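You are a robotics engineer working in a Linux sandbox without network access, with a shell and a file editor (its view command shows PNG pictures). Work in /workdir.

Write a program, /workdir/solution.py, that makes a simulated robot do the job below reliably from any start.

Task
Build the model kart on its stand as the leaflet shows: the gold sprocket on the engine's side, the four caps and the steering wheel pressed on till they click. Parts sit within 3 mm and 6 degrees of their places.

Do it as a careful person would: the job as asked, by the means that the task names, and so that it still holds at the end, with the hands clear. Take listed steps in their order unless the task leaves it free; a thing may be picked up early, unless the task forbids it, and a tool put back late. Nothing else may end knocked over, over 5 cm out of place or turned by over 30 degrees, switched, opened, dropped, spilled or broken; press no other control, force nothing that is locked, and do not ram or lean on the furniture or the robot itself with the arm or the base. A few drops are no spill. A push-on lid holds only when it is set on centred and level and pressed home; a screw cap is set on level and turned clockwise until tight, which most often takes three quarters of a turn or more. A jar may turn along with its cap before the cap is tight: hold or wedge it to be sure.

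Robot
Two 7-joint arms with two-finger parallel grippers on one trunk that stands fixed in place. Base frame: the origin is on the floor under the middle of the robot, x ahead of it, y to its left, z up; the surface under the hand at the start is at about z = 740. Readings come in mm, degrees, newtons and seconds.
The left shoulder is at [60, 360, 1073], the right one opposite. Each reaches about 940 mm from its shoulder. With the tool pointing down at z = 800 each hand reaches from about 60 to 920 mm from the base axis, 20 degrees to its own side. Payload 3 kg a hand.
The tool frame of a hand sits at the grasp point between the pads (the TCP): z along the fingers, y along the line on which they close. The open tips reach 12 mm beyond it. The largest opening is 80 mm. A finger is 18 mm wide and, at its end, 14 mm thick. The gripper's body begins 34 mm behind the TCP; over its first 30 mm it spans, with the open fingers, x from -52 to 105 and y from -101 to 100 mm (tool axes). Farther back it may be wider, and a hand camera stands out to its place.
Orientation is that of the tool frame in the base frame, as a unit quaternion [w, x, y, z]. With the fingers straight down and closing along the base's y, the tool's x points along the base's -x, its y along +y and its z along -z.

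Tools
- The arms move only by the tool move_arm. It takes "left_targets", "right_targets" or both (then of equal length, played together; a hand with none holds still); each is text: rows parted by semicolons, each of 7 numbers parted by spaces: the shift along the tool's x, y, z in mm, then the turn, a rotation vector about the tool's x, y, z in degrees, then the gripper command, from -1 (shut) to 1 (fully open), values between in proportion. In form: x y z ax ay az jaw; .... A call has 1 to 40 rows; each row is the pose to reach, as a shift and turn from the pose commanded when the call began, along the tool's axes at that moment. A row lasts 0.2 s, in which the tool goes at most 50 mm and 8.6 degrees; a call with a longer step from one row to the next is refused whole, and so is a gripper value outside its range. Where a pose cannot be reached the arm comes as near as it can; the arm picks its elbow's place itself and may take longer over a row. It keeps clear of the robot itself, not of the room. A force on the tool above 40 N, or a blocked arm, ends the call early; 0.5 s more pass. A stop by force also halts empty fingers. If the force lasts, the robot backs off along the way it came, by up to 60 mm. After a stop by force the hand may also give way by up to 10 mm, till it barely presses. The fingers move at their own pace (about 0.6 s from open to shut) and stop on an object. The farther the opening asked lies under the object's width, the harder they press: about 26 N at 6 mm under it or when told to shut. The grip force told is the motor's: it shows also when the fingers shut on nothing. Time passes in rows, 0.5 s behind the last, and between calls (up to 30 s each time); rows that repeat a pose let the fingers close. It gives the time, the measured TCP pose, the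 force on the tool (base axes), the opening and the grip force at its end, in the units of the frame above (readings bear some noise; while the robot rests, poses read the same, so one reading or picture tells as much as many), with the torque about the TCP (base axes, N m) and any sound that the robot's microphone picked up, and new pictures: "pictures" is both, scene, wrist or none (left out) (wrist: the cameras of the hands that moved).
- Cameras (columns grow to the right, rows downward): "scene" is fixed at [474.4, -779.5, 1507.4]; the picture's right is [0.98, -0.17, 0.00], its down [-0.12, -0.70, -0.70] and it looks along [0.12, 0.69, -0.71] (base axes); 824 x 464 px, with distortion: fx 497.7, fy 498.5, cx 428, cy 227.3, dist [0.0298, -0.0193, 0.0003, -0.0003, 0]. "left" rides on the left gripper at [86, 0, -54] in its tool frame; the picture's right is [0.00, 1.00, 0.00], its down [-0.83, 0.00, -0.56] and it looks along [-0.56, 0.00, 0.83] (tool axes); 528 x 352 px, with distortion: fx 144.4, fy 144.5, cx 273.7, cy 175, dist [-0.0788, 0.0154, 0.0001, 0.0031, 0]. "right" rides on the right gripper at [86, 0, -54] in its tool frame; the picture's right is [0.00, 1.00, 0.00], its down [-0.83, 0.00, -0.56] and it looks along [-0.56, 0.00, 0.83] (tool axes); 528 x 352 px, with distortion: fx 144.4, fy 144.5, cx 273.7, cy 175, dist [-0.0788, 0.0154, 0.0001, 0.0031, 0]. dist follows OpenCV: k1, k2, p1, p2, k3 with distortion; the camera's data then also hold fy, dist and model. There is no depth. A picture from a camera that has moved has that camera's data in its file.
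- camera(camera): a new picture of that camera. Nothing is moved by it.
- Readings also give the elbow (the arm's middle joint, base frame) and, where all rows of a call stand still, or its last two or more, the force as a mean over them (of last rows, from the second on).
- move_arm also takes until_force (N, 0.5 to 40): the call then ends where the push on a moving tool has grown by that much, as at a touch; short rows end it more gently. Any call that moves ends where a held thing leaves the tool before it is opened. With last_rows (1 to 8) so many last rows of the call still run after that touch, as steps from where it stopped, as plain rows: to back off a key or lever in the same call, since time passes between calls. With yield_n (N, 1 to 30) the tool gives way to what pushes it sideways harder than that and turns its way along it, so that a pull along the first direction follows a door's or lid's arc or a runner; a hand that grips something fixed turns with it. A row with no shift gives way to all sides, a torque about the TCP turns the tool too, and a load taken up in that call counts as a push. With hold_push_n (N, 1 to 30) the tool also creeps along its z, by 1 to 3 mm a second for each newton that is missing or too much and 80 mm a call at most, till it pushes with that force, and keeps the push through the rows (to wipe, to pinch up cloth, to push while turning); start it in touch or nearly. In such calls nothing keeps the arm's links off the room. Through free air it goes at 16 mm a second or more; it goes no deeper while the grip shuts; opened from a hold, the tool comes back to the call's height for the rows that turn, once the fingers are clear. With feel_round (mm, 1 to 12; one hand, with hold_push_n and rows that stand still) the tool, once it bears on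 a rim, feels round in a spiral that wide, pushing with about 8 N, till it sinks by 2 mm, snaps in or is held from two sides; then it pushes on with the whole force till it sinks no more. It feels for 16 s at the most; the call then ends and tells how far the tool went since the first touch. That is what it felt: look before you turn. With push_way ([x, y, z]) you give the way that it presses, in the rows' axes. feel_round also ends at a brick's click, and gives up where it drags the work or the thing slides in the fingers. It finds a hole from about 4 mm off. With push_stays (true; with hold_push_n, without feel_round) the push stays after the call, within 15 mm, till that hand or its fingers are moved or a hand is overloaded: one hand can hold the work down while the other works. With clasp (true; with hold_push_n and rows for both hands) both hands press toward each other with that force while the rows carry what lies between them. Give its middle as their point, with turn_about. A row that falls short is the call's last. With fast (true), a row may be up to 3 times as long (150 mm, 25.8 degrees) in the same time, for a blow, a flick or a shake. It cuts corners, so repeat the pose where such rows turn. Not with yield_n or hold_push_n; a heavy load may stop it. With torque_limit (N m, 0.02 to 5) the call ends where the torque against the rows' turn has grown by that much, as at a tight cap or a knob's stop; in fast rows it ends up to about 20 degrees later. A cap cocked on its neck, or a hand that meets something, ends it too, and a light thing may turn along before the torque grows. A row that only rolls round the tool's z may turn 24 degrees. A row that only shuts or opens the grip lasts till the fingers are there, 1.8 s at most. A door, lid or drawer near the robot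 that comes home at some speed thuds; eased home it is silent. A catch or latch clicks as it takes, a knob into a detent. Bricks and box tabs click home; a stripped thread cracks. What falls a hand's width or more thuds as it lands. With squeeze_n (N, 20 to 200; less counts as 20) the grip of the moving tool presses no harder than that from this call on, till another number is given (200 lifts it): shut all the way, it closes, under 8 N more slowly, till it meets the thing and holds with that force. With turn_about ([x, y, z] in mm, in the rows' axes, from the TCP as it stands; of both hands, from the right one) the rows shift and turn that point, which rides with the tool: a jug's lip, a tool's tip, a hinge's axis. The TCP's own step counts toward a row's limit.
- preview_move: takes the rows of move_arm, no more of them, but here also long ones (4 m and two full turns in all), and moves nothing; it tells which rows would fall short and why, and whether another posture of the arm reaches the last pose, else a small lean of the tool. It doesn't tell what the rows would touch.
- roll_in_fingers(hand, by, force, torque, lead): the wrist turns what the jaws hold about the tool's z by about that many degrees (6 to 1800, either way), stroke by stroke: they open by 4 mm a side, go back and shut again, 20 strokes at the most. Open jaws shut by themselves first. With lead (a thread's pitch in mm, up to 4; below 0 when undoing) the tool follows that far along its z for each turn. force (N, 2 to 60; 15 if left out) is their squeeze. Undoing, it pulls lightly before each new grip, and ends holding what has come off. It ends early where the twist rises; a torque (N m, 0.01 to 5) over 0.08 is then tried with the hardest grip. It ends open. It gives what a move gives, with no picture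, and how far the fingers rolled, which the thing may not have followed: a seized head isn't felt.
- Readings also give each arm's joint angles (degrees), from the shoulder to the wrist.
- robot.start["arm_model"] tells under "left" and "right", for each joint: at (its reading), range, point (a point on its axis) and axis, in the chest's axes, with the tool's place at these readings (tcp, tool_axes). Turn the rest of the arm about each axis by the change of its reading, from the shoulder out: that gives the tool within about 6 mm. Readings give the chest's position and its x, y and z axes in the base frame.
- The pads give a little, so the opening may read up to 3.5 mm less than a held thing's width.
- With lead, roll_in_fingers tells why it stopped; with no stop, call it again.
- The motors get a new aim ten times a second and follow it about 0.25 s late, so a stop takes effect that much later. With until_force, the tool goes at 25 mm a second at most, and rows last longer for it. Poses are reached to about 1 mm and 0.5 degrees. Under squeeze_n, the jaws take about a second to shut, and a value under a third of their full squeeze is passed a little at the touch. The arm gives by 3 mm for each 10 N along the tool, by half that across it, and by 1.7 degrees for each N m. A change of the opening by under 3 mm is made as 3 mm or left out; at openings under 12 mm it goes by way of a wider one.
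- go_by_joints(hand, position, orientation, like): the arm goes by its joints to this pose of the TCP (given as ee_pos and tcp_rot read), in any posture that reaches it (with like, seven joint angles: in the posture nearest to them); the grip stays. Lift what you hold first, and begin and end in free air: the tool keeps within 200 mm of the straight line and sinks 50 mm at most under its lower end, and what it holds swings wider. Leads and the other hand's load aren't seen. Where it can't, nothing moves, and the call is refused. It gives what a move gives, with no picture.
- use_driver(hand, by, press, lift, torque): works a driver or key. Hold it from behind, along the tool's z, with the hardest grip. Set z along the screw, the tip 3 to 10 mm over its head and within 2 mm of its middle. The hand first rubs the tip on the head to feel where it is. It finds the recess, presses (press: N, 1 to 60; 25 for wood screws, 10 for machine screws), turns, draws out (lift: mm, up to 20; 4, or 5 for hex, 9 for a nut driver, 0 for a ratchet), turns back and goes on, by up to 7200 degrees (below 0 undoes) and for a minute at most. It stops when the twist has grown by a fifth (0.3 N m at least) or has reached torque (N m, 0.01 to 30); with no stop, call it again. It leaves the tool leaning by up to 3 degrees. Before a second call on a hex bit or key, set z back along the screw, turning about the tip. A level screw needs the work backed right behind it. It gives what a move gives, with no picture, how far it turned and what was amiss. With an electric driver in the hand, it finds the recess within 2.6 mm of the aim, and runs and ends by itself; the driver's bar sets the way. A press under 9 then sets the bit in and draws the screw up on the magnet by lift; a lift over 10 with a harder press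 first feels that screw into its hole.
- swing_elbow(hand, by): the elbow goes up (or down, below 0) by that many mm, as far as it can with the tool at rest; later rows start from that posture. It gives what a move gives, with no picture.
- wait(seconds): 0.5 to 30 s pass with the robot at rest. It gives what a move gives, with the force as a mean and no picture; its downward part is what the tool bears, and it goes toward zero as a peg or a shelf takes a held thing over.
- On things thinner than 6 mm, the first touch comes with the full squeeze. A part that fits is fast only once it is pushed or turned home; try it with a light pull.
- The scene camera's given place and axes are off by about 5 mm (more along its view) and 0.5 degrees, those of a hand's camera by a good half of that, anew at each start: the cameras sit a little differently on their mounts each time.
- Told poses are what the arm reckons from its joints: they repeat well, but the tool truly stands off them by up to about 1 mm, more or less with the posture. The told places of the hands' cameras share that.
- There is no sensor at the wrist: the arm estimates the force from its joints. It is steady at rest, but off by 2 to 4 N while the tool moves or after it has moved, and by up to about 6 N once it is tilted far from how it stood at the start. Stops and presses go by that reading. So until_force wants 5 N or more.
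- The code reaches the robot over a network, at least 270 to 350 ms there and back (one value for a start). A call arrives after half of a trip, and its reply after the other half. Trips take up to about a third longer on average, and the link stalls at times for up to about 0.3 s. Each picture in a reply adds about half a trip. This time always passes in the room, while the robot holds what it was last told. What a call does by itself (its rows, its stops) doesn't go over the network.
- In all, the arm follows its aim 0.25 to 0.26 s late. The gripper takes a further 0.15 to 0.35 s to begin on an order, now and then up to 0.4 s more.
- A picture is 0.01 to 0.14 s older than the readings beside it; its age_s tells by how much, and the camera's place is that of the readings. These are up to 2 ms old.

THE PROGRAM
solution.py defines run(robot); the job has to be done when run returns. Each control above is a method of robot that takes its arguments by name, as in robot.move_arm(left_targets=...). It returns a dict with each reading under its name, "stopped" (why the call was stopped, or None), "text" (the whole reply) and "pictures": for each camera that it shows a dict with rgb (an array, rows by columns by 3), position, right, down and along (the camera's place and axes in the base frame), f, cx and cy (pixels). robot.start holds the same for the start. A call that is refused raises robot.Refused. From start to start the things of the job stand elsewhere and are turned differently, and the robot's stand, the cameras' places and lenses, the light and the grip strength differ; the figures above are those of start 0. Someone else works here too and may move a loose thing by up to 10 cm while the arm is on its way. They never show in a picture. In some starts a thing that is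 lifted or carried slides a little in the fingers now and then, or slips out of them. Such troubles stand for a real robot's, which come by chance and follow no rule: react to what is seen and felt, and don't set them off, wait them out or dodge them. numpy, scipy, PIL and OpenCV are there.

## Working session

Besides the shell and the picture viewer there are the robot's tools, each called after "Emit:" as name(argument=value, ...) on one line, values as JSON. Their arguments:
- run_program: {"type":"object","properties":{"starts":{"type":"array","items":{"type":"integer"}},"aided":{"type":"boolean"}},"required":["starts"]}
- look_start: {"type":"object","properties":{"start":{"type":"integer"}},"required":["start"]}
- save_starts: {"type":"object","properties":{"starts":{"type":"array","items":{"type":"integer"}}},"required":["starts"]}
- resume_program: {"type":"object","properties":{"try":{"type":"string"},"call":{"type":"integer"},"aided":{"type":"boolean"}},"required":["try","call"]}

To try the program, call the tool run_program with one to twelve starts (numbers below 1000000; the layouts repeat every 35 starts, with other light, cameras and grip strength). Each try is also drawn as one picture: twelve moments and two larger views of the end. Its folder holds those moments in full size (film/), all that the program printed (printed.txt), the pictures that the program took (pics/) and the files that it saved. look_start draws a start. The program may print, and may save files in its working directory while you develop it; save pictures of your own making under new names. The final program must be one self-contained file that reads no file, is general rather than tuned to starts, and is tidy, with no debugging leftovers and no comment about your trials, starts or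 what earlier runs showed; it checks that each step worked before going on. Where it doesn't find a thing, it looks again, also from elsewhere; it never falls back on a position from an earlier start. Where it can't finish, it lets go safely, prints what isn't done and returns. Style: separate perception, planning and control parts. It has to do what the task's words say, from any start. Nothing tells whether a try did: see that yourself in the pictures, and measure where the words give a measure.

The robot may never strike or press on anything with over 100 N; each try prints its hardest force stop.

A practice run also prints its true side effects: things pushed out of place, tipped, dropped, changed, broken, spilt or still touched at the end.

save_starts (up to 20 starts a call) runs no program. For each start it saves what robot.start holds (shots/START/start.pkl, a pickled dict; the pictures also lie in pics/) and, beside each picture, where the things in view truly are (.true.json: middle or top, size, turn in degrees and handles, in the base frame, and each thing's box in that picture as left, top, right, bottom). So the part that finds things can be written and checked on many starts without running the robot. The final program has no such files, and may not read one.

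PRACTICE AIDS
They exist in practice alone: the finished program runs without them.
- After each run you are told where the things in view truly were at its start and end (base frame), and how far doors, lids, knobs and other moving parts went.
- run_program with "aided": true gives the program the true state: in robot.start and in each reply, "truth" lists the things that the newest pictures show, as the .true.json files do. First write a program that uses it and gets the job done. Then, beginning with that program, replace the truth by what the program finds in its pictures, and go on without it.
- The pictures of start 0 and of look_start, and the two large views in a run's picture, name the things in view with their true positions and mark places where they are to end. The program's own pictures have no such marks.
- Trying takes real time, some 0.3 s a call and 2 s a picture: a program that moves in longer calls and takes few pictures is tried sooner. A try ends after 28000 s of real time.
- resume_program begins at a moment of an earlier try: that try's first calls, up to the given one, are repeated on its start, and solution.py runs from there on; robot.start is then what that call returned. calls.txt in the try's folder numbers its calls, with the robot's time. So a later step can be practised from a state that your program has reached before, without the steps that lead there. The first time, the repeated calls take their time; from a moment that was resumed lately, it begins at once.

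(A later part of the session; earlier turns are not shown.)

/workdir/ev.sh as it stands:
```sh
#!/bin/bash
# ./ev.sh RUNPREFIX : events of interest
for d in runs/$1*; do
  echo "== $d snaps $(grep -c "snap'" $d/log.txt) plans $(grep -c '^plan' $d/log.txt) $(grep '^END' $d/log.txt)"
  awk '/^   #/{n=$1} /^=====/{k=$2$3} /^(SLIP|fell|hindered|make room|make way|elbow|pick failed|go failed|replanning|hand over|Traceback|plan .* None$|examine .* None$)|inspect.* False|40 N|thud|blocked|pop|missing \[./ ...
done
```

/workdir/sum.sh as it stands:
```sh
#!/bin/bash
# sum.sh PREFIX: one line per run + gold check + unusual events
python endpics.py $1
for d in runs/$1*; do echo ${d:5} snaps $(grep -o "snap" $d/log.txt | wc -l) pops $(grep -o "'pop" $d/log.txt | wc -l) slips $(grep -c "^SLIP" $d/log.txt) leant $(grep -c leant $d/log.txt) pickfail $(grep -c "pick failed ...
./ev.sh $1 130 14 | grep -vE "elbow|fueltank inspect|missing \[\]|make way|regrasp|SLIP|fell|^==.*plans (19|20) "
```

Emit:
run_program(starts=[184,185,186,187,188,189,190,191,192], aided=true)

```text
start 184: the program ran to its end; ended at 1089 s after 543 calls; force stops 0; side effects: none; picture: runs/037_start184/film.png
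truly, at the start (base frame, mm): kart rear axle middle [593.0, 85.0, 770.0], turned -90.0 degrees; kart front wheel middle [650.0, -335.0, 769.0], turned -90.0 degrees; side pod middle [406.0, -32.0, 761.0], turned -90.0 degrees; kart front wheel middle [563.0, -335.0, 769.0], turned -90.0 degrees; side pod middle [406.0, -208.0, 761.0], turned -90.0 degrees; kart seat middle [691.0, 20.0, 779.0], turned 157.0 degrees; kart engine middle [551.0, 199.0, 772.0], turned -69.0 degrees; kart radiator middle [392.0, 162.0, 775.0], turned -4.0 degrees; kart silencer middle [509.0, 176.0, 766.0], turned 0.0 degrees; steering column middle [593.0, -449.0, 776.0], turned 95.0 degrees; kart fuel tank middle [646.0, -417.0, 766.0], turned 52.0 degrees; number panel middle [495.0, -452.0, 777.0], turned 178.0 degrees; nose cone middle [540.0, -564.0, 752.0], turned -96.0 degrees; kart rear bumper middle [553.0, 257.0, 764.0], turned -91.0 degrees; axle cap middle [362.0, -117.0, 747.0], turned -57.0 degrees; kingpin cap middle [643.0, -253.0, 756.0], turned -74.0 degrees
truly, at the end (base frame, mm): kart rear axle middle [545.0, -36.0, 781.0], turned -90.0 degrees; kart front wheel middle [484.0, -196.0, 779.0], turned 90.0 degrees; side pod middle [472.0, -113.0, 779.0], turned 90.0 degrees; kart front wheel middle [607.0, -196.0, 779.0], turned -90.0 degrees; side pod middle [619.0, -113.0, 779.0], turned -90.0 degrees; kart seat middle [545.0, -80.0, 797.0], turned -90.0 degrees; kart engine middle [505.0, -81.0, 790.0], turned -89.0 degrees; kart radiator middle [586.0, -82.0, 793.0], turned -90.0 degrees; kart silencer middle [545.0, -7.0, 784.0], turned 90.0 degrees; steering column middle [546.0, -137.0, 794.0], turned -90.0 degrees; kart fuel tank middle [546.0, -170.0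, 784.0], turned 90.0 degrees; number panel middle [546.0, -203.0, 795.0], turned -90.0 degrees; nose cone middle [546.0, -241.0, 779.0], turned -90.0 degrees; kart rear bumper middle [544.0, 17.0, 782.0], turned 90.0 degrees; axle cap middle [591.0, -35.0, 792.0], turned -90.0 degrees; kingpin cap middle [594.0, -196.0, 793.0], turned 106.0 degrees
The kart is built.

start 185: the program ran to its end; ended at 1088 s after 547 calls; force stops 0; side effects: none; picture: runs/037_start185/film.png
truly, at the start (base frame, mm): kart rear axle middle [666.0, 215.0, 770.0], turned 0.0 degrees; kart front wheel middle [632.0, -209.0, 768.0], turned 90.0 degrees; side pod middle [406.0, 118.0, 761.0], turned -90.0 degrees; kart front wheel middle [563.0, -185.0, 769.0], turned -90.0 degrees; side pod middle [405.0, -58.0, 761.0], turned -90.0 degrees; kart seat middle [753.0, 333.0, 769.0], turned 28.0 degrees; kart engine middle [542.0, 324.0, 772.0], turned 72.0 degrees; kart radiator middle [763.0, 418.0, 747.0], turned -12.0 degrees; kart silencer middle [390.0, 423.0, 766.0], turned 107.0 degrees; steering column middle [585.0, -265.0, 776.0], turned -90.0 degrees; kart fuel tank middle [653.0, -148.0, 766.0], turned -66.0 degrees; number panel middle [483.0, -296.0, 777.0], turned 44.0 degrees; nose cone middle [631.0, -414.0, 757.0], turned -33.0 degrees; kart rear bumper middle [588.0, 444.0, 764.0], turned 86.0 degrees; axle cap middle [397.0, 322.0, 756.0], turned 53.0 degrees; kingpin cap middle [531.0, -277.0, 756.0], turned 129.0 degrees
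truly, at the end (base frame, mm): kart rear axle middle [545.0, 114.0, 781.0], turned -90.0 degrees; kart front wheel middle [483.0, -46.0, 779.0], turned 90.0 degrees; side pod middle [471.0, 37.0, 779.0], turned 90.0 degrees; kart front wheel middle [606.0, -47.0, 779.0], turned -90.0 degrees; side pod middle [618.0, 36.0, 779.0], turned -90.0 degrees; kart seat middle [545.0, 69.0, 797.0], turned -90.0 degrees; kart engine middle [505.0, 69.0, 790.0], turned -91.0 degrees; kart radiator middle [585.0, 68.0, 793.0], turned 91.0 degrees; kart silencer middle [545.0, 143.0, 784.0], turned 90.0 degrees; steering column middle [544.0, 13.0, 794.0], turned -90.0 degrees; kart fuel tank middle [544.0, -20.0, 784.0], turned -90.0 degrees; number panel middle [545.0, -53.0, 795.0], turned -90.0 degrees; nose cone middle [544.0, -91.0, 779.0], turned -90.0 degrees; kart rear bumper middle [545.0, 167.0, 782.0], turned 90.0 degrees; axle cap middle [499.0, 114.0, 792.0], turned 90.0 degrees; kingpin cap middle [593.0, -47.0, 793.0], turned 143.0 degrees
The kart is built.

start 186: the program ran to its end; ended at 1203 s after 596 calls; force stops 0; side effects: none; picture: runs/037_start186/film.png
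truly, at the start (base frame, mm): kart rear axle middle [823.0, 206.0, 760.0], turned 170.0 degrees; kart front wheel middle [738.0, -116.0, 768.0], turned 56.0 degrees; side pod middle [456.0, 168.0, 761.0], turned -90.0 degrees; kart front wheel middle [672.0, -109.0, 768.0], turned 75.0 degrees; side pod middle [456.0, -8.0, 761.0], turned -90.0 degrees; kart seat middle [638.0, 268.0, 779.0], turned -179.0 degrees; kart engine middle [637.0, 339.0, 772.0], turned 21.0 degrees; kart radiator middle [442.0, 392.0, 775.0], turned 42.0 degrees; kart silencer middle [575.0, 375.0, 766.0], turned -15.0 degrees; steering column middle [663.0, -216.0, 776.0], turned 139.0 degrees; kart fuel tank middle [732.0, -198.0, 766.0], turned -31.0 degrees; number panel middle [531.0, -193.0, 777.0], turned -126.0 degrees; nose cone middle [635.0, -323.0, 761.0], turned 13.0 degrees; kart rear bumper middle [674.0, 495.0, 764.0], turned -19.0 degrees; axle cap middle [475.0, 517.0, 747.0], turned -123.0 degrees; kingpin cap middle [529.0, -128.0, 756.0], turned -90.0 degrees
truly, at the end (base frame, mm): kart rear axle middle [595.0, 164.0, 781.0], turned 90.0 degrees; kart front wheel middle [657.0, 4.0, 779.0], turned -90.0 degrees; side pod middle [522.0, 87.0, 779.0], turned 90.0 degrees; kart front wheel middle [534.0, 3.0, 779.0], turned 90.0 degrees; side pod middle [669.0, 87.0, 779.0], turned -90.0 degrees; kart seat middle [596.0, 120.0, 797.0], turned -90.0 degrees; kart engine middle [555.0, 118.0, 790.0], turned -91.0 degrees; kart radiator middle [636.0, 117.0, 793.0], turned 90.0 degrees; kart silencer middle [596.0, 193.0, 784.0], turned -89.0 degrees; steering column middle [595.0, 63.0, 794.0], turned -90.0 degrees; kart fuel tank middle [596.0, 30.0, 784.0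], turned 90.0 degrees; number panel middle [595.0, -3.0, 795.0], turned -90.0 degrees; nose cone middle [595.0, -41.0, 779.0], turned -90.0 degrees; kart rear bumper middle [596.0, 217.0, 782.0], turned 90.0 degrees; axle cap middle [641.0, 164.0, 792.0], turned 90.0 degrees; kingpin cap middle [547.0, 3.0, 793.0], turned -136.0 degrees
The kart is built.

start 187: the program ran to its end; ended at 926 s after 497 calls; force stops 0; side effects: none; picture: runs/037_start187/film.png
truly, at the start (base frame, mm): kart rear axle middle [643.0, 85.0, 770.0], turned -90.0 degrees; kart front wheel middle [717.0, -336.0, 768.0], turned 1.0 degrees; side pod middle [456.0, -32.0, 761.0], turned -90.0 degrees; kart front wheel middle [613.0, -335.0, 769.0], turned -90.0 degrees; side pod middle [456.0, -208.0, 761.0], turned -90.0 degrees; kart seat middle [711.0, 177.0, 779.0], turned -90.0 degrees; kart engine middle [601.0, 243.0, 772.0], turned 74.0 degrees; kart radiator middle [564.0, 152.0, 775.0], turned 22.0 degrees; kart silencer middle [413.0, 171.0, 756.0], turned -21.0 degrees; steering column middle [642.0, -388.0, 776.0], turned 163.0 degrees; kart fuel tank middle [692.0, -401.0, 766.0], turned -4.0 degrees; number panel middle [547.0, -450.0, 777.0], turned 52.0 degrees; nose cone middle [626.0, -527.0, 761.0], turned 80.0 degrees; kart rear bumper middle [478.0, 317.0, 761.0], turned -130.0 degrees; axle cap middle [413.0, -91.0, 747.0], turned -75.0 degrees; kingpin cap middle [525.0, -384.0, 756.0], turned 110.0 degrees
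truly, at the end (base frame, mm): kart rear axle middle [595.0, -35.0, 781.0], turned -90.0 degrees; kart front wheel middle [533.0, -196.0, 779.0], turned 89.0 degrees; side pod middle [522.0, -112.0, 779.0], turned 90.0 degrees; kart front wheel middle [656.0, -196.0, 779.0], turned -90.0 degrees; side pod middle [669.0, -113.0, 779.0], turned -90.0 degrees; kart seat middle [595.0, -80.0, 797.0], turned -90.0 degrees; kart engine middle [555.0, -81.0, 790.0], turned -91.0 degrees; kart radiator middle [636.0, -82.0, 793.0], turned 90.0 degrees; kart silencer middle [595.0, -6.0, 784.0], turned 89.0 degrees; steering column middle [595.0, -136.0, 794.0], turned -90.0 degrees; kart fuel tank middle [595.0, -169.0, 784.0], turned 90.0 degrees; number panel middle [595.0, -202.0, 795.0], turned -90.0 degrees; nose cone middle [595.0, -240.0, 779.0], turned -90.0 degrees; kart rear bumper middle [595.0, 18.0, 782.0], turned 90.0 degrees; axle cap middle [549.0, -35.0, 792.0], turned 90.0 degrees; kingpin cap middle [547.0, -196.0, 793.0], turned 141.0 degrees
The kart is built.

start 188: the program ran to its end; ended at 1477 s after 712 calls; force stops 0; side effects: none; picture: runs/037_start188/film.png
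truly, at the start (base frame, mm): kart rear axle middle [743.0, 135.0, 770.0], turned -90.0 degrees; kart front wheel middle [748.0, -246.0, 768.0], turned 127.0 degrees; side pod middle [511.0, 82.0, 751.0], turned 91.0 degrees; kart front wheel middle [817.0, -152.0, 768.0], turned -155.0 degrees; side pod middle [556.0, -158.0, 761.0], turned -90.0 degrees; kart seat middle [811.0, 227.0, 779.0], turned -90.0 degrees; kart engine middle [751.0, 237.0, 772.0], turned -131.0 degrees; kart radiator middle [607.0, 212.0, 775.0], turned -69.0 degrees; kart silencer middle [633.0, 410.0, 748.0], turned -137.0 degrees; steering column middle [758.0, -367.0, 776.0], turned -123.0 degrees; kart fuel tank middle [802.0, -325.0, 766.0], turned -25.0 degrees; number panel middle [668.0, -355.0, 777.0], turned -104.0 degrees; nose cone middle [581.0, -481.0, 761.0], turned 176.0 degrees; kart rear bumper middle [715.0, 305.0, 764.0], turned -99.0 degrees; axle cap middle [668.0, 364.0, 752.0], turned 66.0 degrees; kingpin cap middle [764.0, -174.0, 756.0], turned -9.0 degrees
truly, at the end (base frame, mm): kart rear axle middle [695.0, 14.0, 781.0], turned -90.0 degrees; kart front wheel middle [757.0, -147.0, 779.0], turned -90.0 degrees; side pod middle [622.0, -63.0, 779.0], turned 90.0 degrees; kart front wheel middle [634.0, -147.0, 779.0], turned 90.0 degrees; side pod middle [769.0, -63.0, 779.0], turned -90.0 degrees; kart seat middle [695.0, -30.0, 797.0], turned -90.0 degrees; kart engine middle [656.0, -32.0, 790.0], turned -89.0 degrees; kart radiator middle [736.0, -33.0, 793.0], turned -90.0 degrees; kart silencer middle [696.0, 43.0, 784.0], turned 90.0 degrees; steering column middle [857.0, -77.0, 757.0], turned 56.0 degrees; kart fuel tank middle [695.0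, -119.0, 784.0], turned 90.0 degrees; number panel middle [696.0, -153.0, 795.0], turned -90.0 degrees; nose cone middle [695.0, -191.0, 779.0], turned -90.0 degrees; kart rear bumper middle [696.0, 67.0, 782.0], turned 90.0 degrees; axle cap middle [741.0, 14.0, 792.0], turned -90.0 degrees; kingpin cap middle [743.0, -147.0, 793.0], turned -9.0 degrees
Not fitted: steering column, steering wheel

start 189: the program ran to its end; ended at 902 s after 489 calls; force stops 0; side effects: none; picture: runs/037_start189/film.png
truly, at the start (base frame, mm): kart rear axle middle [643.0, 235.0, 770.0], turned -90.0 degrees; kart front wheel middle [714.0, -130.0, 768.0], turned -74.0 degrees; side pod middle [456.0, 118.0, 761.0], turned -90.0 degrees; kart front wheel middle [613.0, -185.0, 769.0], turned -90.0 degrees; side pod middle [456.0, -58.0, 761.0], turned -90.0 degrees; kart seat middle [749.0, 166.0, 779.0], turned 160.0 degrees; kart engine middle [633.0, 302.0, 772.0], turned -109.0 degrees; kart radiator middle [654.0, 447.0, 775.0], turned -21.0 degrees; kart silencer middle [433.0, 436.0, 766.0], turned -143.0 degrees; steering column middle [614.0, -247.0, 776.0], turned -36.0 degrees; kart fuel tank middle [692.0, -211.0, 766.0], turned -103.0 degrees; number panel middle [555.0, -263.0, 777.0], turned -90.0 degrees; nose cone middle [465.0, -338.0, 761.0], turned -95.0 degrees; kart rear bumper middle [774.0, 417.0, 762.0], turned 106.0 degrees; axle cap middle [445.0, 340.0, 756.0], turned -173.0 degrees; kingpin cap middle [654.0, -112.0, 756.0], turned -12.0 degrees
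truly, at the end (base frame, mm): kart rear axle middle [595.0, 114.0, 781.0], turned -90.0 degrees; kart front wheel middle [657.0, -47.0, 779.0], turned -90.0 degrees; side pod middle [522.0, 37.0, 779.0], turned 90.0 degrees; kart front wheel middle [533.0, -47.0, 779.0], turned 90.0 degrees; side pod middle [669.0, 36.0, 779.0], turned -90.0 degrees; kart seat middle [595.0, 70.0, 797.0], turned -89.0 degrees; kart engine middle [555.0, 69.0, 790.0], turned -90.0 degrees; kart radiator middle [636.0, 68.0, 793.0], turned -90.0 degrees; kart silencer middle [595.0, 143.0, 784.0], turned 90.0 degrees; steering column middle [595.0, 13.0, 794.0], turned -89.0 degrees; kart fuel tank middle [595.0, -20.0, 784.0], turned -90.0 degrees; number panel middle [595.0, -53.0, 795.0], turned -90.0 degrees; nose cone middle [595.0, -91.0, 779.0], turned -90.0 degrees; kart rear bumper middle [595.0, 167.0, 782.0], turned 90.0 degrees; axle cap middle [549.0, 115.0, 792.0], turned -90.0 degrees; kingpin cap middle [643.0, -46.0, 793.0], turned -25.0 degrees
The kart is built.

start 190: the program ran to its end; ended at 1054 s after 528 calls; force stops 0; side effects: none; picture: runs/037_start190/film.png
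truly, at the start (base frame, mm): kart rear axle middle [743.0, 185.0, 770.0], turned -90.0 degrees; kart front wheel middle [785.0, -258.0, 768.0], turned 109.0 degrees; side pod middle [556.0, 68.0, 761.0], turned -90.0 degrees; kart front wheel middle [713.0, -235.0, 769.0], turned -90.0 degrees; side pod middle [555.0, -108.0, 761.0], turned -90.0 degrees; kart seat middle [889.0, 83.0, 767.0], turned 147.0 degrees; kart engine middle [746.0, 335.0, 772.0], turned -167.0 degrees; kart radiator middle [542.0, 294.0, 775.0], turned -135.0 degrees; kart silencer middle [551.0, 351.0, 766.0], turned 88.0 degrees; steering column middle [763.0, -322.0, 776.0], turned 145.0 degrees; kart fuel tank middle [811.0, -315.0, 766.0], turned -90.0 degrees; number panel middle [678.0, -302.0, 777.0], turned 8.0 degrees; nose cone middle [772.0, -432.0, 761.0], turned -151.0 degrees; kart rear bumper middle [643.0, 399.0, 764.0], turned -2.0 degrees; axle cap middle [707.0, 388.0, 756.0], turned -78.0 degrees; kingpin cap middle [817.0, -183.0, 756.0], turned -120.0 degrees
truly, at the end (base frame, mm): kart rear axle middle [696.0, 65.0, 781.0], turned -90.0 degrees; kart front wheel middle [757.0, -96.0, 779.0], turned -89.0 degrees; side pod middle [622.0, -13.0, 779.0], turned 90.0 degrees; kart front wheel middle [634.0, -96.0, 779.0], turned 90.0 degrees; side pod middle [769.0, -14.0, 779.0], turned -90.0 degrees; kart seat middle [696.0, 20.0, 797.0], turned -90.0 degrees; kart engine middle [656.0, 18.0, 790.0], turned -89.0 degrees; kart radiator middle [737.0, 18.0, 793.0], turned -89.0 degrees; kart silencer middle [696.0, 94.0, 784.0], turned 90.0 degrees; steering column middle [695.0, -37.0, 794.0], turned -90.0 degrees; kart fuel tank middle [696.0, -70.0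, 784.0], turned 90.0 degrees; number panel middle [696.0, -103.0, 795.0], turned -90.0 degrees; nose cone middle [696.0, -141.0, 779.0], turned -90.0 degrees; kart rear bumper middle [695.0, 117.0, 782.0], turned 90.0 degrees; axle cap middle [742.0, 65.0, 792.0], turned -90.0 degrees; kingpin cap middle [647.0, -96.0, 793.0], turned -136.0 degrees
The kart is built.

start 191: the program ran to its end; ended at 1217 s after 634 calls; force stops 0; side effects: none; picture: runs/037_start191/film.png
truly, at the start (base frame, mm): kart rear axle middle [743.0, 235.0, 770.0], turned -90.0 degrees; kart front wheel middle [800.0, -185.0, 769.0], turned -90.0 degrees; side pod middle [556.0, 118.0, 761.0], turned -90.0 degrees; kart front wheel middle [733.0, -178.0, 768.0], turned 65.0 degrees; side pod middle [555.0, -58.0, 761.0], turned -90.0 degrees; kart seat middle [883.0, 325.0, 770.0], turned 23.0 degrees; kart engine middle [708.0, 324.0, 772.0], turned -28.0 degrees; kart radiator middle [795.0, 461.0, 765.0], turned -87.0 degrees; kart silencer middle [659.0, 326.0, 766.0], turned 0.0 degrees; steering column middle [740.0, -335.0, 776.0], turned -23.0 degrees; kart fuel tank middle [801.0, -299.0, 766.0], turned 85.0 degrees; number panel middle [641.0, -281.0, 777.0], turned -6.0 degrees; nose cone middle [571.0, -366.0, 761.0], turned -103.0 degrees; kart rear bumper middle [745.0, 415.0, 764.0], turned -90.0 degrees; axle cap middle [582.0, 417.0, 756.0], turned 102.0 degrees; kingpin cap middle [785.0, -112.0, 756.0], turned -95.0 degrees
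truly, at the end (base frame, mm): kart rear axle middle [695.0, 114.0, 781.0], turned -90.0 degrees; kart front wheel middle [634.0, -47.0, 779.0], turned 90.0 degrees; side pod middle [622.0, 36.0, 779.0], turned 90.0 degrees; kart front wheel middle [757.0, -47.0, 779.0], turned -90.0 degrees; side pod middle [769.0, 37.0, 779.0], turned -90.0 degrees; kart seat middle [695.0, 69.0, 797.0], turned -90.0 degrees; kart engine middle [655.0, 68.0, 790.0], turned -89.0 degrees; kart radiator middle [736.0, 68.0, 793.0], turned -90.0 degrees; kart silencer middle [695.0, 143.0, 784.0], turned 91.0 degrees; steering column middle [696.0, 13.0, 794.0], turned -90.0 degrees; kart fuel tank middle [695.0, -20.0, 784.0], turned 90.0 degrees; number panel middle [695.0, -54.0, 795.0], turned -90.0 degrees; nose cone middle [695.0, -91.0, 779.0], turned -90.0 degrees; kart rear bumper middle [694.0, 167.0, 782.0], turned -90.0 degrees; axle cap middle [741.0, 114.0, 792.0], turned 90.0 degrees; kingpin cap middle [744.0, -46.0, 793.0], turned 42.0 degrees
The kart is built.

start 192: the program ran to its end; ended at 1027 s after 521 calls; force stops 0; side effects: none; picture: runs/037_start192/film.png
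truly, at the start (base frame, mm): kart rear axle middle [643.0, 285.0, 770.0], turned -90.0 degrees; kart front wheel middle [699.0, -233.0, 768.0], turned -40.0 degrees; side pod middle [413.0, 112.0, 751.0], turned -95.0 degrees; kart front wheel middle [650.0, -123.0, 768.0], turned -21.0 degrees; side pod middle [455.0, -8.0, 761.0], turned -90.0 degrees; kart seat middle [736.0, 377.0, 779.0], turned 112.0 degrees; kart engine middle [645.0, 397.0, 772.0], turned -65.0 degrees; kart radiator middle [415.0, 437.0, 765.0], turned 102.0 degrees; kart silencer middle [467.0, 492.0, 766.0], turned 96.0 degrees; steering column middle [621.0, -198.0, 776.0], turned 47.0 degrees; kart fuel tank middle [717.0, -31.0, 766.0], turned -101.0 degrees; number panel middle [555.0, -214.0, 777.0], turned -90.0 degrees; nose cone middle [732.0, -307.0, 761.0], turned -79.0 degrees; kart rear bumper middle [645.0, 465.0, 764.0], turned -90.0 degrees; axle cap middle [583.0, 365.0, 756.0], turned -43.0 degrees; kingpin cap middle [529.0, -128.0, 756.0], turned -90.0 degrees
truly, at the end (base frame, mm): kart rear axle middle [594.0, 164.0, 781.0], turned -90.0 degrees; kart front wheel middle [534.0, 3.0, 779.0], turned 90.0 degrees; side pod middle [522.0, 86.0, 779.0], turned 90.0 degrees; kart front wheel middle [657.0, 3.0, 779.0], turned -90.0 degrees; side pod middle [669.0, 87.0, 779.0], turned -90.0 degrees; kart seat middle [595.0, 119.0, 797.0], turned -89.0 degrees; kart engine middle [555.0, 118.0, 790.0], turned -90.0 degrees; kart radiator middle [636.0, 117.0, 793.0], turned -90.0 degrees; kart silencer middle [594.0, 194.0, 784.0], turned -90.0 degrees; steering column middle [595.0, 63.0, 794.0], turned -90.0 degrees; kart fuel tank middle [595.0, 30.0, 784.0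], turned 90.0 degrees; number panel middle [595.0, -3.0, 795.0], turned -90.0 degrees; nose cone middle [595.0, -41.0, 779.0], turned -90.0 degrees; kart rear bumper middle [595.0, 217.0, 782.0], turned 91.0 degrees; axle cap middle [641.0, 165.0, 792.0], turned -89.0 degrees; kingpin cap middle [643.0, 4.0, 793.0], turned -135.0 degrees
The kart is built.
```

```bash
cd /workdir && export OMP_NUM_THREADS=1 OPENBLAS_NUM_THREADS=1 && ./sum.sh 037
```

```text
gold pixels [engine side, radiator side] 184:[469   0] 185:[430   0] 186:[550   0] 187:[317   0] 188:[212   0] 189:[400   0] 190:[712   0] 191:[538   0] 192:[589   0]
037_start184 snaps 5 pops 0 slips 0 leant 0 pickfail 0 plans 21 40N 0
037_start185 snaps 5 pops 0 slips 0 leant 0 pickfail 0 plans 21 40N 0
037_start186 snaps 5 pops 0 slips 2 leant 0 pickfail 0 plans 24 40N 0
037_start187 snaps 5 pops 0 slips 0 leant 0 pickfail 0 plans 19 40N 0
037_start188 snaps 4 pops 0 slips 2 leant 0 pickfail 0 plans 25 40N 0
037_start189 snaps 5 pops 0 slips 0 leant 0 pickfail 0 plans 19 40N 0
037_start190 snaps 5 pops 0 slips 0 leant 0 pickfail 0 plans 21 40N 0
037_start191 snaps 5 pops 0 slips 0 leant 0 pickfail 0 plans 19 40N 0
037_start192 snaps 5 pops 0 slips 2 leant 0 pickfail 0 plans 21 40N 0
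== runs/037_start184 snaps 5 plans 21 END real 788 cpu 104
#536 sidepod go failed left (527.22, 150.34) [ 118.7   31.9 -141.8  147.    22.    61.1  -38.4]
== runs/037_start185 snaps 5 plans 21 END real 792 cpu 108
== runs/037_start186 snaps 5 plans 24 END real 817 cpu 113
#289 seat go failed left (119.11, 0.41) [ 117.6  -48.6 -113.1  123.6  -60.3   52.6 -137.8]
== runs/037_start188 snaps 4 plans 25 END real 1003 cpu 152
#466 steeringcolumn inspect steering column 1 [0.0 -0.0 0.1 | -0.5 -3.1 -179.2] 0.26 False
#470 steeringcolumn inspect steering column 2 [-0.0 0.0 0.2 | -2.1 -0.3 179.7] 0.51 False
#484 steeringcolumn examine steering column None
#488 steeringcolumn examine steering column None
== runs/037_start190 snaps 5 plans 21 END real 778 cpu 100
#66  missing ['engine']
== runs/037_start192 snaps 5 plans 21 END real 739 cpu 93
```

```bash
cd /workdir; awk '/===== steering column/{f=1} f' runs/037_start188/log.txt | awk '/===== nose/{exit} {print}' | grep -vE "settle|^   #.* pic|^   #.* move . [0-9]*r  -> .*[0-9] *$|^chassis|^reach" | cut -c1-215 | head -70
```

```text
===== steering column
examine steering column (1.02, array([0.4, 0.5]), 'at 757.5 -366.6 775.2 yaw -123 tilt 0 TRUE olumn [ 0.5 -0.4  0.8] yaw -123.0 tilt 0')
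examine steering column (1.11, array([0.2, 0.4]), 'at 757.6 -366.5 775.1 yaw -123 tilt 0 TRUE olumn [ 0.4 -0.5  0.9] yaw -123.0 tilt 0')
plan steering column ('right', True, False, 0.8, 10.400382852705661, 24.40038285270566, 21.40038285270566, '[754.9 -370.7 778.5 | -85.6 158.3 0.0]', '[5.0 0.0 29.7 | -180.0 -0.0 0.0]')
confirm [0.3 -0.1 0.2 | -0.3 -0.3 -0.1] 0.52 [-0.0 0.0 -0.1 | -0.1 0.0 -0.0] 0.45 at 757.7 -366.6 775.0 yaw -123 tilt 0 TRUE olumn [ 0.3 -0.4  1. ] yaw -123.0 tilt 0
   #409 t841 move r 10r {'until_force': 7.0} -> [755.7, -370.2, 778.9] F[0.6, 0.5, 0.2] w24.1  
grip 10.4 10.400382852705661
   #411 t844 move r 5r {'until_force': 14.0} -> [755.4, -370.2, 794.0] F[-0.1, 0.4, -0.8] w10.4  
in hand [-0.0 -0.1 0.7 | 0.3 -0.3 -0.0] 0.19 at 757.4 -367.6 813.4 yaw -123 tilt 0 TRUE olumn [ 1.6  0.6 -4.4] yaw -123.0 tilt 8 SLID 0.63 at 758.0 -366.3 807.1 yaw -123 tilt 3 TRUE olumn [ 1.  -0.7  1.9] yaw -123.0
SLIP
   #414 t847 move r 3r {'until_force': 14.0} -> [755.1, -370.9, 823.1] F[-0.5, -0.5, 0.5] w10.4  
   #416 t856 move r 7r {'until_force': 7.0} -> [625.8, -260.2, 790.2] F[0.7, -0.1, 0.3] w10.4  
   #417 t858 move r 7r {'until_force': 7.0} -> [626.1, -260.5, 787.2] F[1.1, -0.4, 0.7] w10.4 row 7 (right hand): TOUCH; the commanded pose now lies on the row's li 
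examine steering column (1.3, array([6.4, 1.1]), 'at 620.6 -254.6 775.3 yaw -1 tilt 0 TRUE olumn [ 0.4 -0.4  0.7] yaw -1.0 tilt 0')
examine steering column (1.16, array([0.2, 1. ]), 'at 620.6 -254.8 775.2 yaw 0 tilt 0 TRUE olumn [ 0.4 -0.2  0.8] yaw -1.0 tilt 0')
plan steering column ('right', True, False, 0.8, 10.399733021884458, 24.399733021884458, 21.399733021884458, '[620.6 -254.8 778.6 | -180.0 -0.0 0.0]', '[0.0 0.0 29.7 | -180.0 -0.0 0.0]')
confirm [0.2 -0.1 0.2 | 0.3 -0.2 -0.7] 0.39 [-0.0 -0.1 -0.1 | 0.1 0.0 -0.5] 0.46 at 620.6 -254.9 775.1 yaw -0 tilt 0 TRUE olumn [ 0.4 -0.1  0.9] yaw -1.0 tilt 0
   #430 t887 move r 11r {'until_force': 7.0} -> [621.3, -254.1, 778.4] F[-0.2, 0.9, 1.2] w24.6  
grip 10.4 10.399733021884458
   #432 t890 move r 6r {'until_force': 14.0} -> [620.9, -254.7, 794.2] F[0.2, -0.8, 0.3] w10.4  
in hand [0.2 0.0 -0.5 | 0.4 0.9 -0.1] 0.89 at 619.5 -254.8 816.0 yaw 0 tilt 1 TRUE olumn [ 1.5 -0.2  1. ] yaw 0.0 tilt 0
in hand [-0.1 0.1 -0.8 | -0.1 -0.5 0.2] 0.38 at 694.4 -85.4 843.1 yaw -90 tilt 1 TRUE olumn [ 0.6  2.4 -8.1] yaw -90.0 tilt 0 SLID 0.73 at 694.4 -85.5 837.6 yaw -90 tilt 1 TRUE olumn [ 0.6  2.5 -2.6] yaw -90.0 tilt 
SLIP
   #437 t898 move r 3r {'until_force': 14.0} -> [695.0, -85.6, 850.3] F[-1.2, 0.4, 0.4] w10.4  
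   #439 t906 move r 7r {'until_force': 7.0} -> [620.3, -259.7, 787.4] F[1.1, -0.2, 1.0] w10.4  
   #440 t908 move r 8r {'until_force': 7.0} -> [620.0, -260.1, 786.3] F[0.4, -0.4, 1.4] w10.4 row 7 (right hand): TOUCH; the commanded pose now lies on the row's li 
examine steering column (1.27, array([4.1, 0.5]), 'at 615.3 -261.2 775.4 yaw -0 tilt 0 TRUE olumn [0.7 0.2 0.6] yaw 0.0 tilt 0')
examine steering column (1.12, array([0.1, 0.4]), 'at 615.2 -261.2 775.4 yaw -0 tilt 0 TRUE olumn [0.8 0.2 0.6] yaw 0.0 tilt 0')
plan steering column ('right', True, False, 1.2, 10.40007566606073, 24.40007566606073, 21.40007566606073, '[607.7 -261.2 786.3 | -180.0 0.0 -0.0]', '[-7.5 0.0 37.2 | -180.0 -0.0 0.0]')
confirm [0.2 0.1 0.1 | 0.2 -0.4 -0.7] 0.35 [-0.0 -0.0 -0.0 | 0.0 -0.0 -0.2] 0.43 at 615.2 -261.2 775.4 yaw -0 tilt 0 TRUE olumn [0.8 0.2 0.6] yaw 0.0 tilt 0
   #453 t938 move r 9r {'until_force': 7.0} -> [608.6, -260.4, 786.4] F[0.1, 0.3, 1.1] w24.1  
grip 10.1 10.40007566606073
   #455 t941 move r 5r {'until_force': 14.0} -> [607.8, -261.3, 802.8] F[0.3, 0.1, 0.6] w10.4  
in hand [0.2 -0.1 -0.1 | -1.2 1.0 0.1] 0.94 at 614.2 -261.7 814.6 yaw -0 tilt 1 TRUE olumn [ 0.8 -0.3  0.4] yaw 0.0 tilt 1
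in hand [0.1 0.2 -0.6 | 0.8 1.5 -0.0] 0.9 at 694.9 -85.9 843.2 yaw -90 tilt 2 TRUE olumn [ 1.1 -0.1 -0.2] yaw -90.0 tilt 2
   #460 t950 move r 11r {'until_force': 10.5} -> [694.5, -78.3, 814.1] F[0.0, -0.7, 0.0] w10.4  
in hand [0.4 0.1 0.1 | 0.6 -0.1 -0.0] 0.8 at 694.5 -86.0 803.2 yaw -90 tilt 1 TRUE olumn [ 0.5 -0.   0.8] yaw -90.0 tilt 2
aim [-0.4 0.0 10.6 | 0.7 -0.2 0.0]
   #462 t952 move r 2r {'until_force': 7.0} -> [694.9, -79.0, 813.6] F[-1.1, -0.5, 0.1] w10.4  
   #463 t956 move r 17r {'until_force': 7.0} -> [695.1, -78.4, 805.0] F[-0.6, -1.2, 0.5] w10.4 row 14 (right hand): TOUCH; the commanded pose now lies on the row's l 
down [-0.2  0.   1.1]
inspect steering column 1 [0.0 -0.0 0.1 | -0.5 -3.1 -179.2] 0.26 False at 695.7 -86.5 792.8 yaw 91 tilt 2
inspect steering column 2 [-0.0 0.0 0.2 | -2.1 -0.3 179.7] 0.51 False at 694.8 -85.8 792.9 yaw 90 tilt 1
inspect seat 4 [0.1 -0.6 0.7 | 0.3 0.2 -0.2] 1.06 True at 694.0 -30.4 795.9 yaw -90 tilt 0 TRUE  seat [1.  0.4 1.1] yaw -90.0 tilt 0
inspect radiator 4 [0.6 -0.2 0.9 | 0.4 -0.3 -0.8] 0.91 True at 735.3 -32.1 793.9 yaw -91 tilt 0 TRUE iator [ 0.7  0.1 -0.9] yaw -90.0 tilt 0
inspect engine 4 [-0.6 0.8 1.6 | 1.1 -0.3 1.7] 0.8 True at 655.1 -29.6 792.9 yaw -88 tilt 1 TRUE ngine [-0.1 -1.4 -2.9] yaw -89.0 tilt 0
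inspect fuel tank 4 [-0.0 -0.1 -0.2 | -0.7 -1.1 -0.0] 0.88 True at 694.5 -118.2 782.2 yaw -90 tilt 1 TRUE  tank [ 0.5 -0.8  1.8] yaw 90.0 tilt 0
inspect silencer 4 [1.0 0.3 0.3 | -0.6 -1.7 0.0] 0.8 True at 695.3 44.0 783.2 yaw -90 tilt 2 TRUE encer [ 0.7 -0.   0.8] yaw 90.0 tilt 0
examine steering column None
examine steering column None
examine steering column (1.43, array([0.7, 0.3]), 'at 856.0 -77.0 755.7 yaw 56 tilt 76 TRUE olumn [-0.   0.   1.3] yaw 56.0 tilt 76')
examine steering column (1.27, array([0.2, 0.8]), 'at 856.0 -77.1 755.5 yaw 56 tilt 76 TRUE olumn [-0.   0.1  1.5] yaw 56.0 tilt 76')
plan steering column None
```

```bash
cd /workdir && export OMP_NUM_THREADS=1 && awk '$1=="#461"{f=1} f{print} $1=="#470"{exit}' runs/037_start188/log.txt | grep -v settle | cut -c1-200; cat rv.py | head -40; ls runs/037_start188/pics | grep png | sed -n '/^1[5-9]/p' | head -3; grep -E "^plan steering|^examine steering|make room" runs/037_start188/log.txt | tail -n +11 | cut -c1-150 | head -20
```

```text
   #461 pic r
in hand [0.4 0.1 0.1 | 0.6 -0.1 -0.0] 0.8 at 694.5 -86.0 803.2 yaw -90 tilt 1 TRUE olumn [ 0.5 -0.   0.8] yaw -90.0 tilt 2
chassis [0.5 0.7 0.2 | 0.1 0.2 -0.1] 0.54 2266
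aim [-0.4 0.0 10.6 | 0.7 -0.2 0.0]
   #462 t952 move r 2r {'until_force': 7.0} -> [694.9, -79.0, 813.6] F[-1.1, -0.5, 0.1] w10.4  
   #463 t956 move r 17r {'until_force': 7.0} -> [695.1, -78.4, 805.0] F[-0.6, -1.2, 0.5] w10.4 row 14 (right hand): TOUCH; the commanded pose now lies on the row's l 
down [-0.2  0.   1.1]
   #464 t957 move r 1r  -> [695.0, -78.3, 804.9] F[-0.5, -0.9, 0.0] w21.2  
   #465 t959 move r 4r  -> [695.4, -78.8, 830.1] F[-0.1, -0.6, -0.2] w21.2  
   #466 pic r
inspect steering column 1 [0.0 -0.0 0.1 | -0.5 -3.1 -179.2] 0.26 False at 695.7 -86.5 792.8 yaw 91 tilt 2
   #467 t963 move r 15r  -> [660.3, -26.6, 863.0] F[1.4, 0.4, 0.5] w80.0  
   #468 pic r
   #469 t966 move r 4r  -> [660.7, -146.0, 863.1] F[-0.2, 0.4, 0.3] w80.0  
   #470 pic r
from sv import *
import json,re
def world_at(run,n):
    ns=[int(re.findall(r'state(\d+)',f)[0]) for f in glob.glob('runs/%s/state*.pkl'%run)]
    d=pickle.load(open('runs/%s/state%d.pkl'%(run,max(k for k in ns if k<=n)),'rb')); W=World(); restore(W,d); W.d=d; return W
def view_at(run,W,n,opening=None):
    k=re.findall(r'#(\d+) pic',open('runs/%s/log.txt'%run).read()).index(str(n)); f=[g for g in sorted(glob.glob('runs/%s/pics/*.json'%run),key=lambda g:int(g.split('/')[-1].split('_')[0])) if '/000_' not in g][k]; c=json.load(open(f)); c['rgb']=cv2.imread(f[:-4]+'png')[...,::-1].copy(); h=f.split('_')[-1][:-5]
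    if opening is None:
        L=open('runs/%s/log.txt'%run).read(); L=L[:L.index('#%d pic'%n)]; opening=float(re.findall(r'#\d+ t\d+ \w+ %s .* w([\d.]+) '%h[0],L)[-1])
    return View(W.cameras[h],c,opening)
def save(ims,name,cols=4):
    while len(ims)%cols: ims.append(np.zeros_like(ims[0]))
    cv2.imwrite('v/'+name,np.vstack([np.hstack(ims[i:i+cols]) for i in range(0,len(ims),cols)]))
def pics_of(run):
    L=open('runs/%s/log.txt'%run).read(); ns=[int(n) for n in re.findall(r'#(\d+) pic',L)]
    fs=[g for g in sorted(glob.glob('runs/%s/pics/*.json'%run),key=lambda g:int(g.split('/')[-1].split('_')[0])) if '/000_' not in g]
    return dict(zip(ns,fs)),L
def survey_views(run):
    P,L=pics_of(run); n=int(re.findall(r'checkpoint (\d+)',L)[0]); W=world_at(run,n)
    return W,[view_at(run,W,k,80.0) for k in P if k<=n]
154_left.png
164_right.png
166_right.png
examine steering column None
examine steering column (1.43, array([0.7, 0.3]), 'at 856.0 -77.0 755.7 yaw 56 tilt 76 TRUE olumn [-0.   0.   1.3] yaw 56.0 tilt 76')
examine steering column (1.27, array([0.2, 0.8]), 'at 856.0 -77.1 755.5 yaw 56 tilt 76 TRUE olumn [-0.   0.1  1.5] yaw 56.0 tilt 76')
plan steering column None
examine steering column (1.41, array([0.3, 0.6]), 'at 856.2 -76.9 755.6 yaw 56 tilt 76 TRUE olumn [ 0.8 -0.1  1.4] yaw 56.0 tilt 76')
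examine steering column (1.25, array([0.4, 0.6]), 'at 856.0 -76.9 755.2 yaw 56 tilt 76 TRUE olumn [ 1.  -0.1  1.8] yaw 56.0 tilt 76')
plan steering column None
examine steering column (1.41, array([0.6, 1.5]), 'at 855.9 -76.9 755.8 yaw 56 tilt 76 TRUE olumn [ 1.1 -0.1  1.2] yaw 56.0 tilt 76')
examine steering column (1.25, array([0.3, 0.8]), 'at 855.9 -76.9 755.5 yaw 56 tilt 76 TRUE olumn [ 1.1 -0.1  1.5] yaw 56.0 tilt 76')
plan steering column None
```

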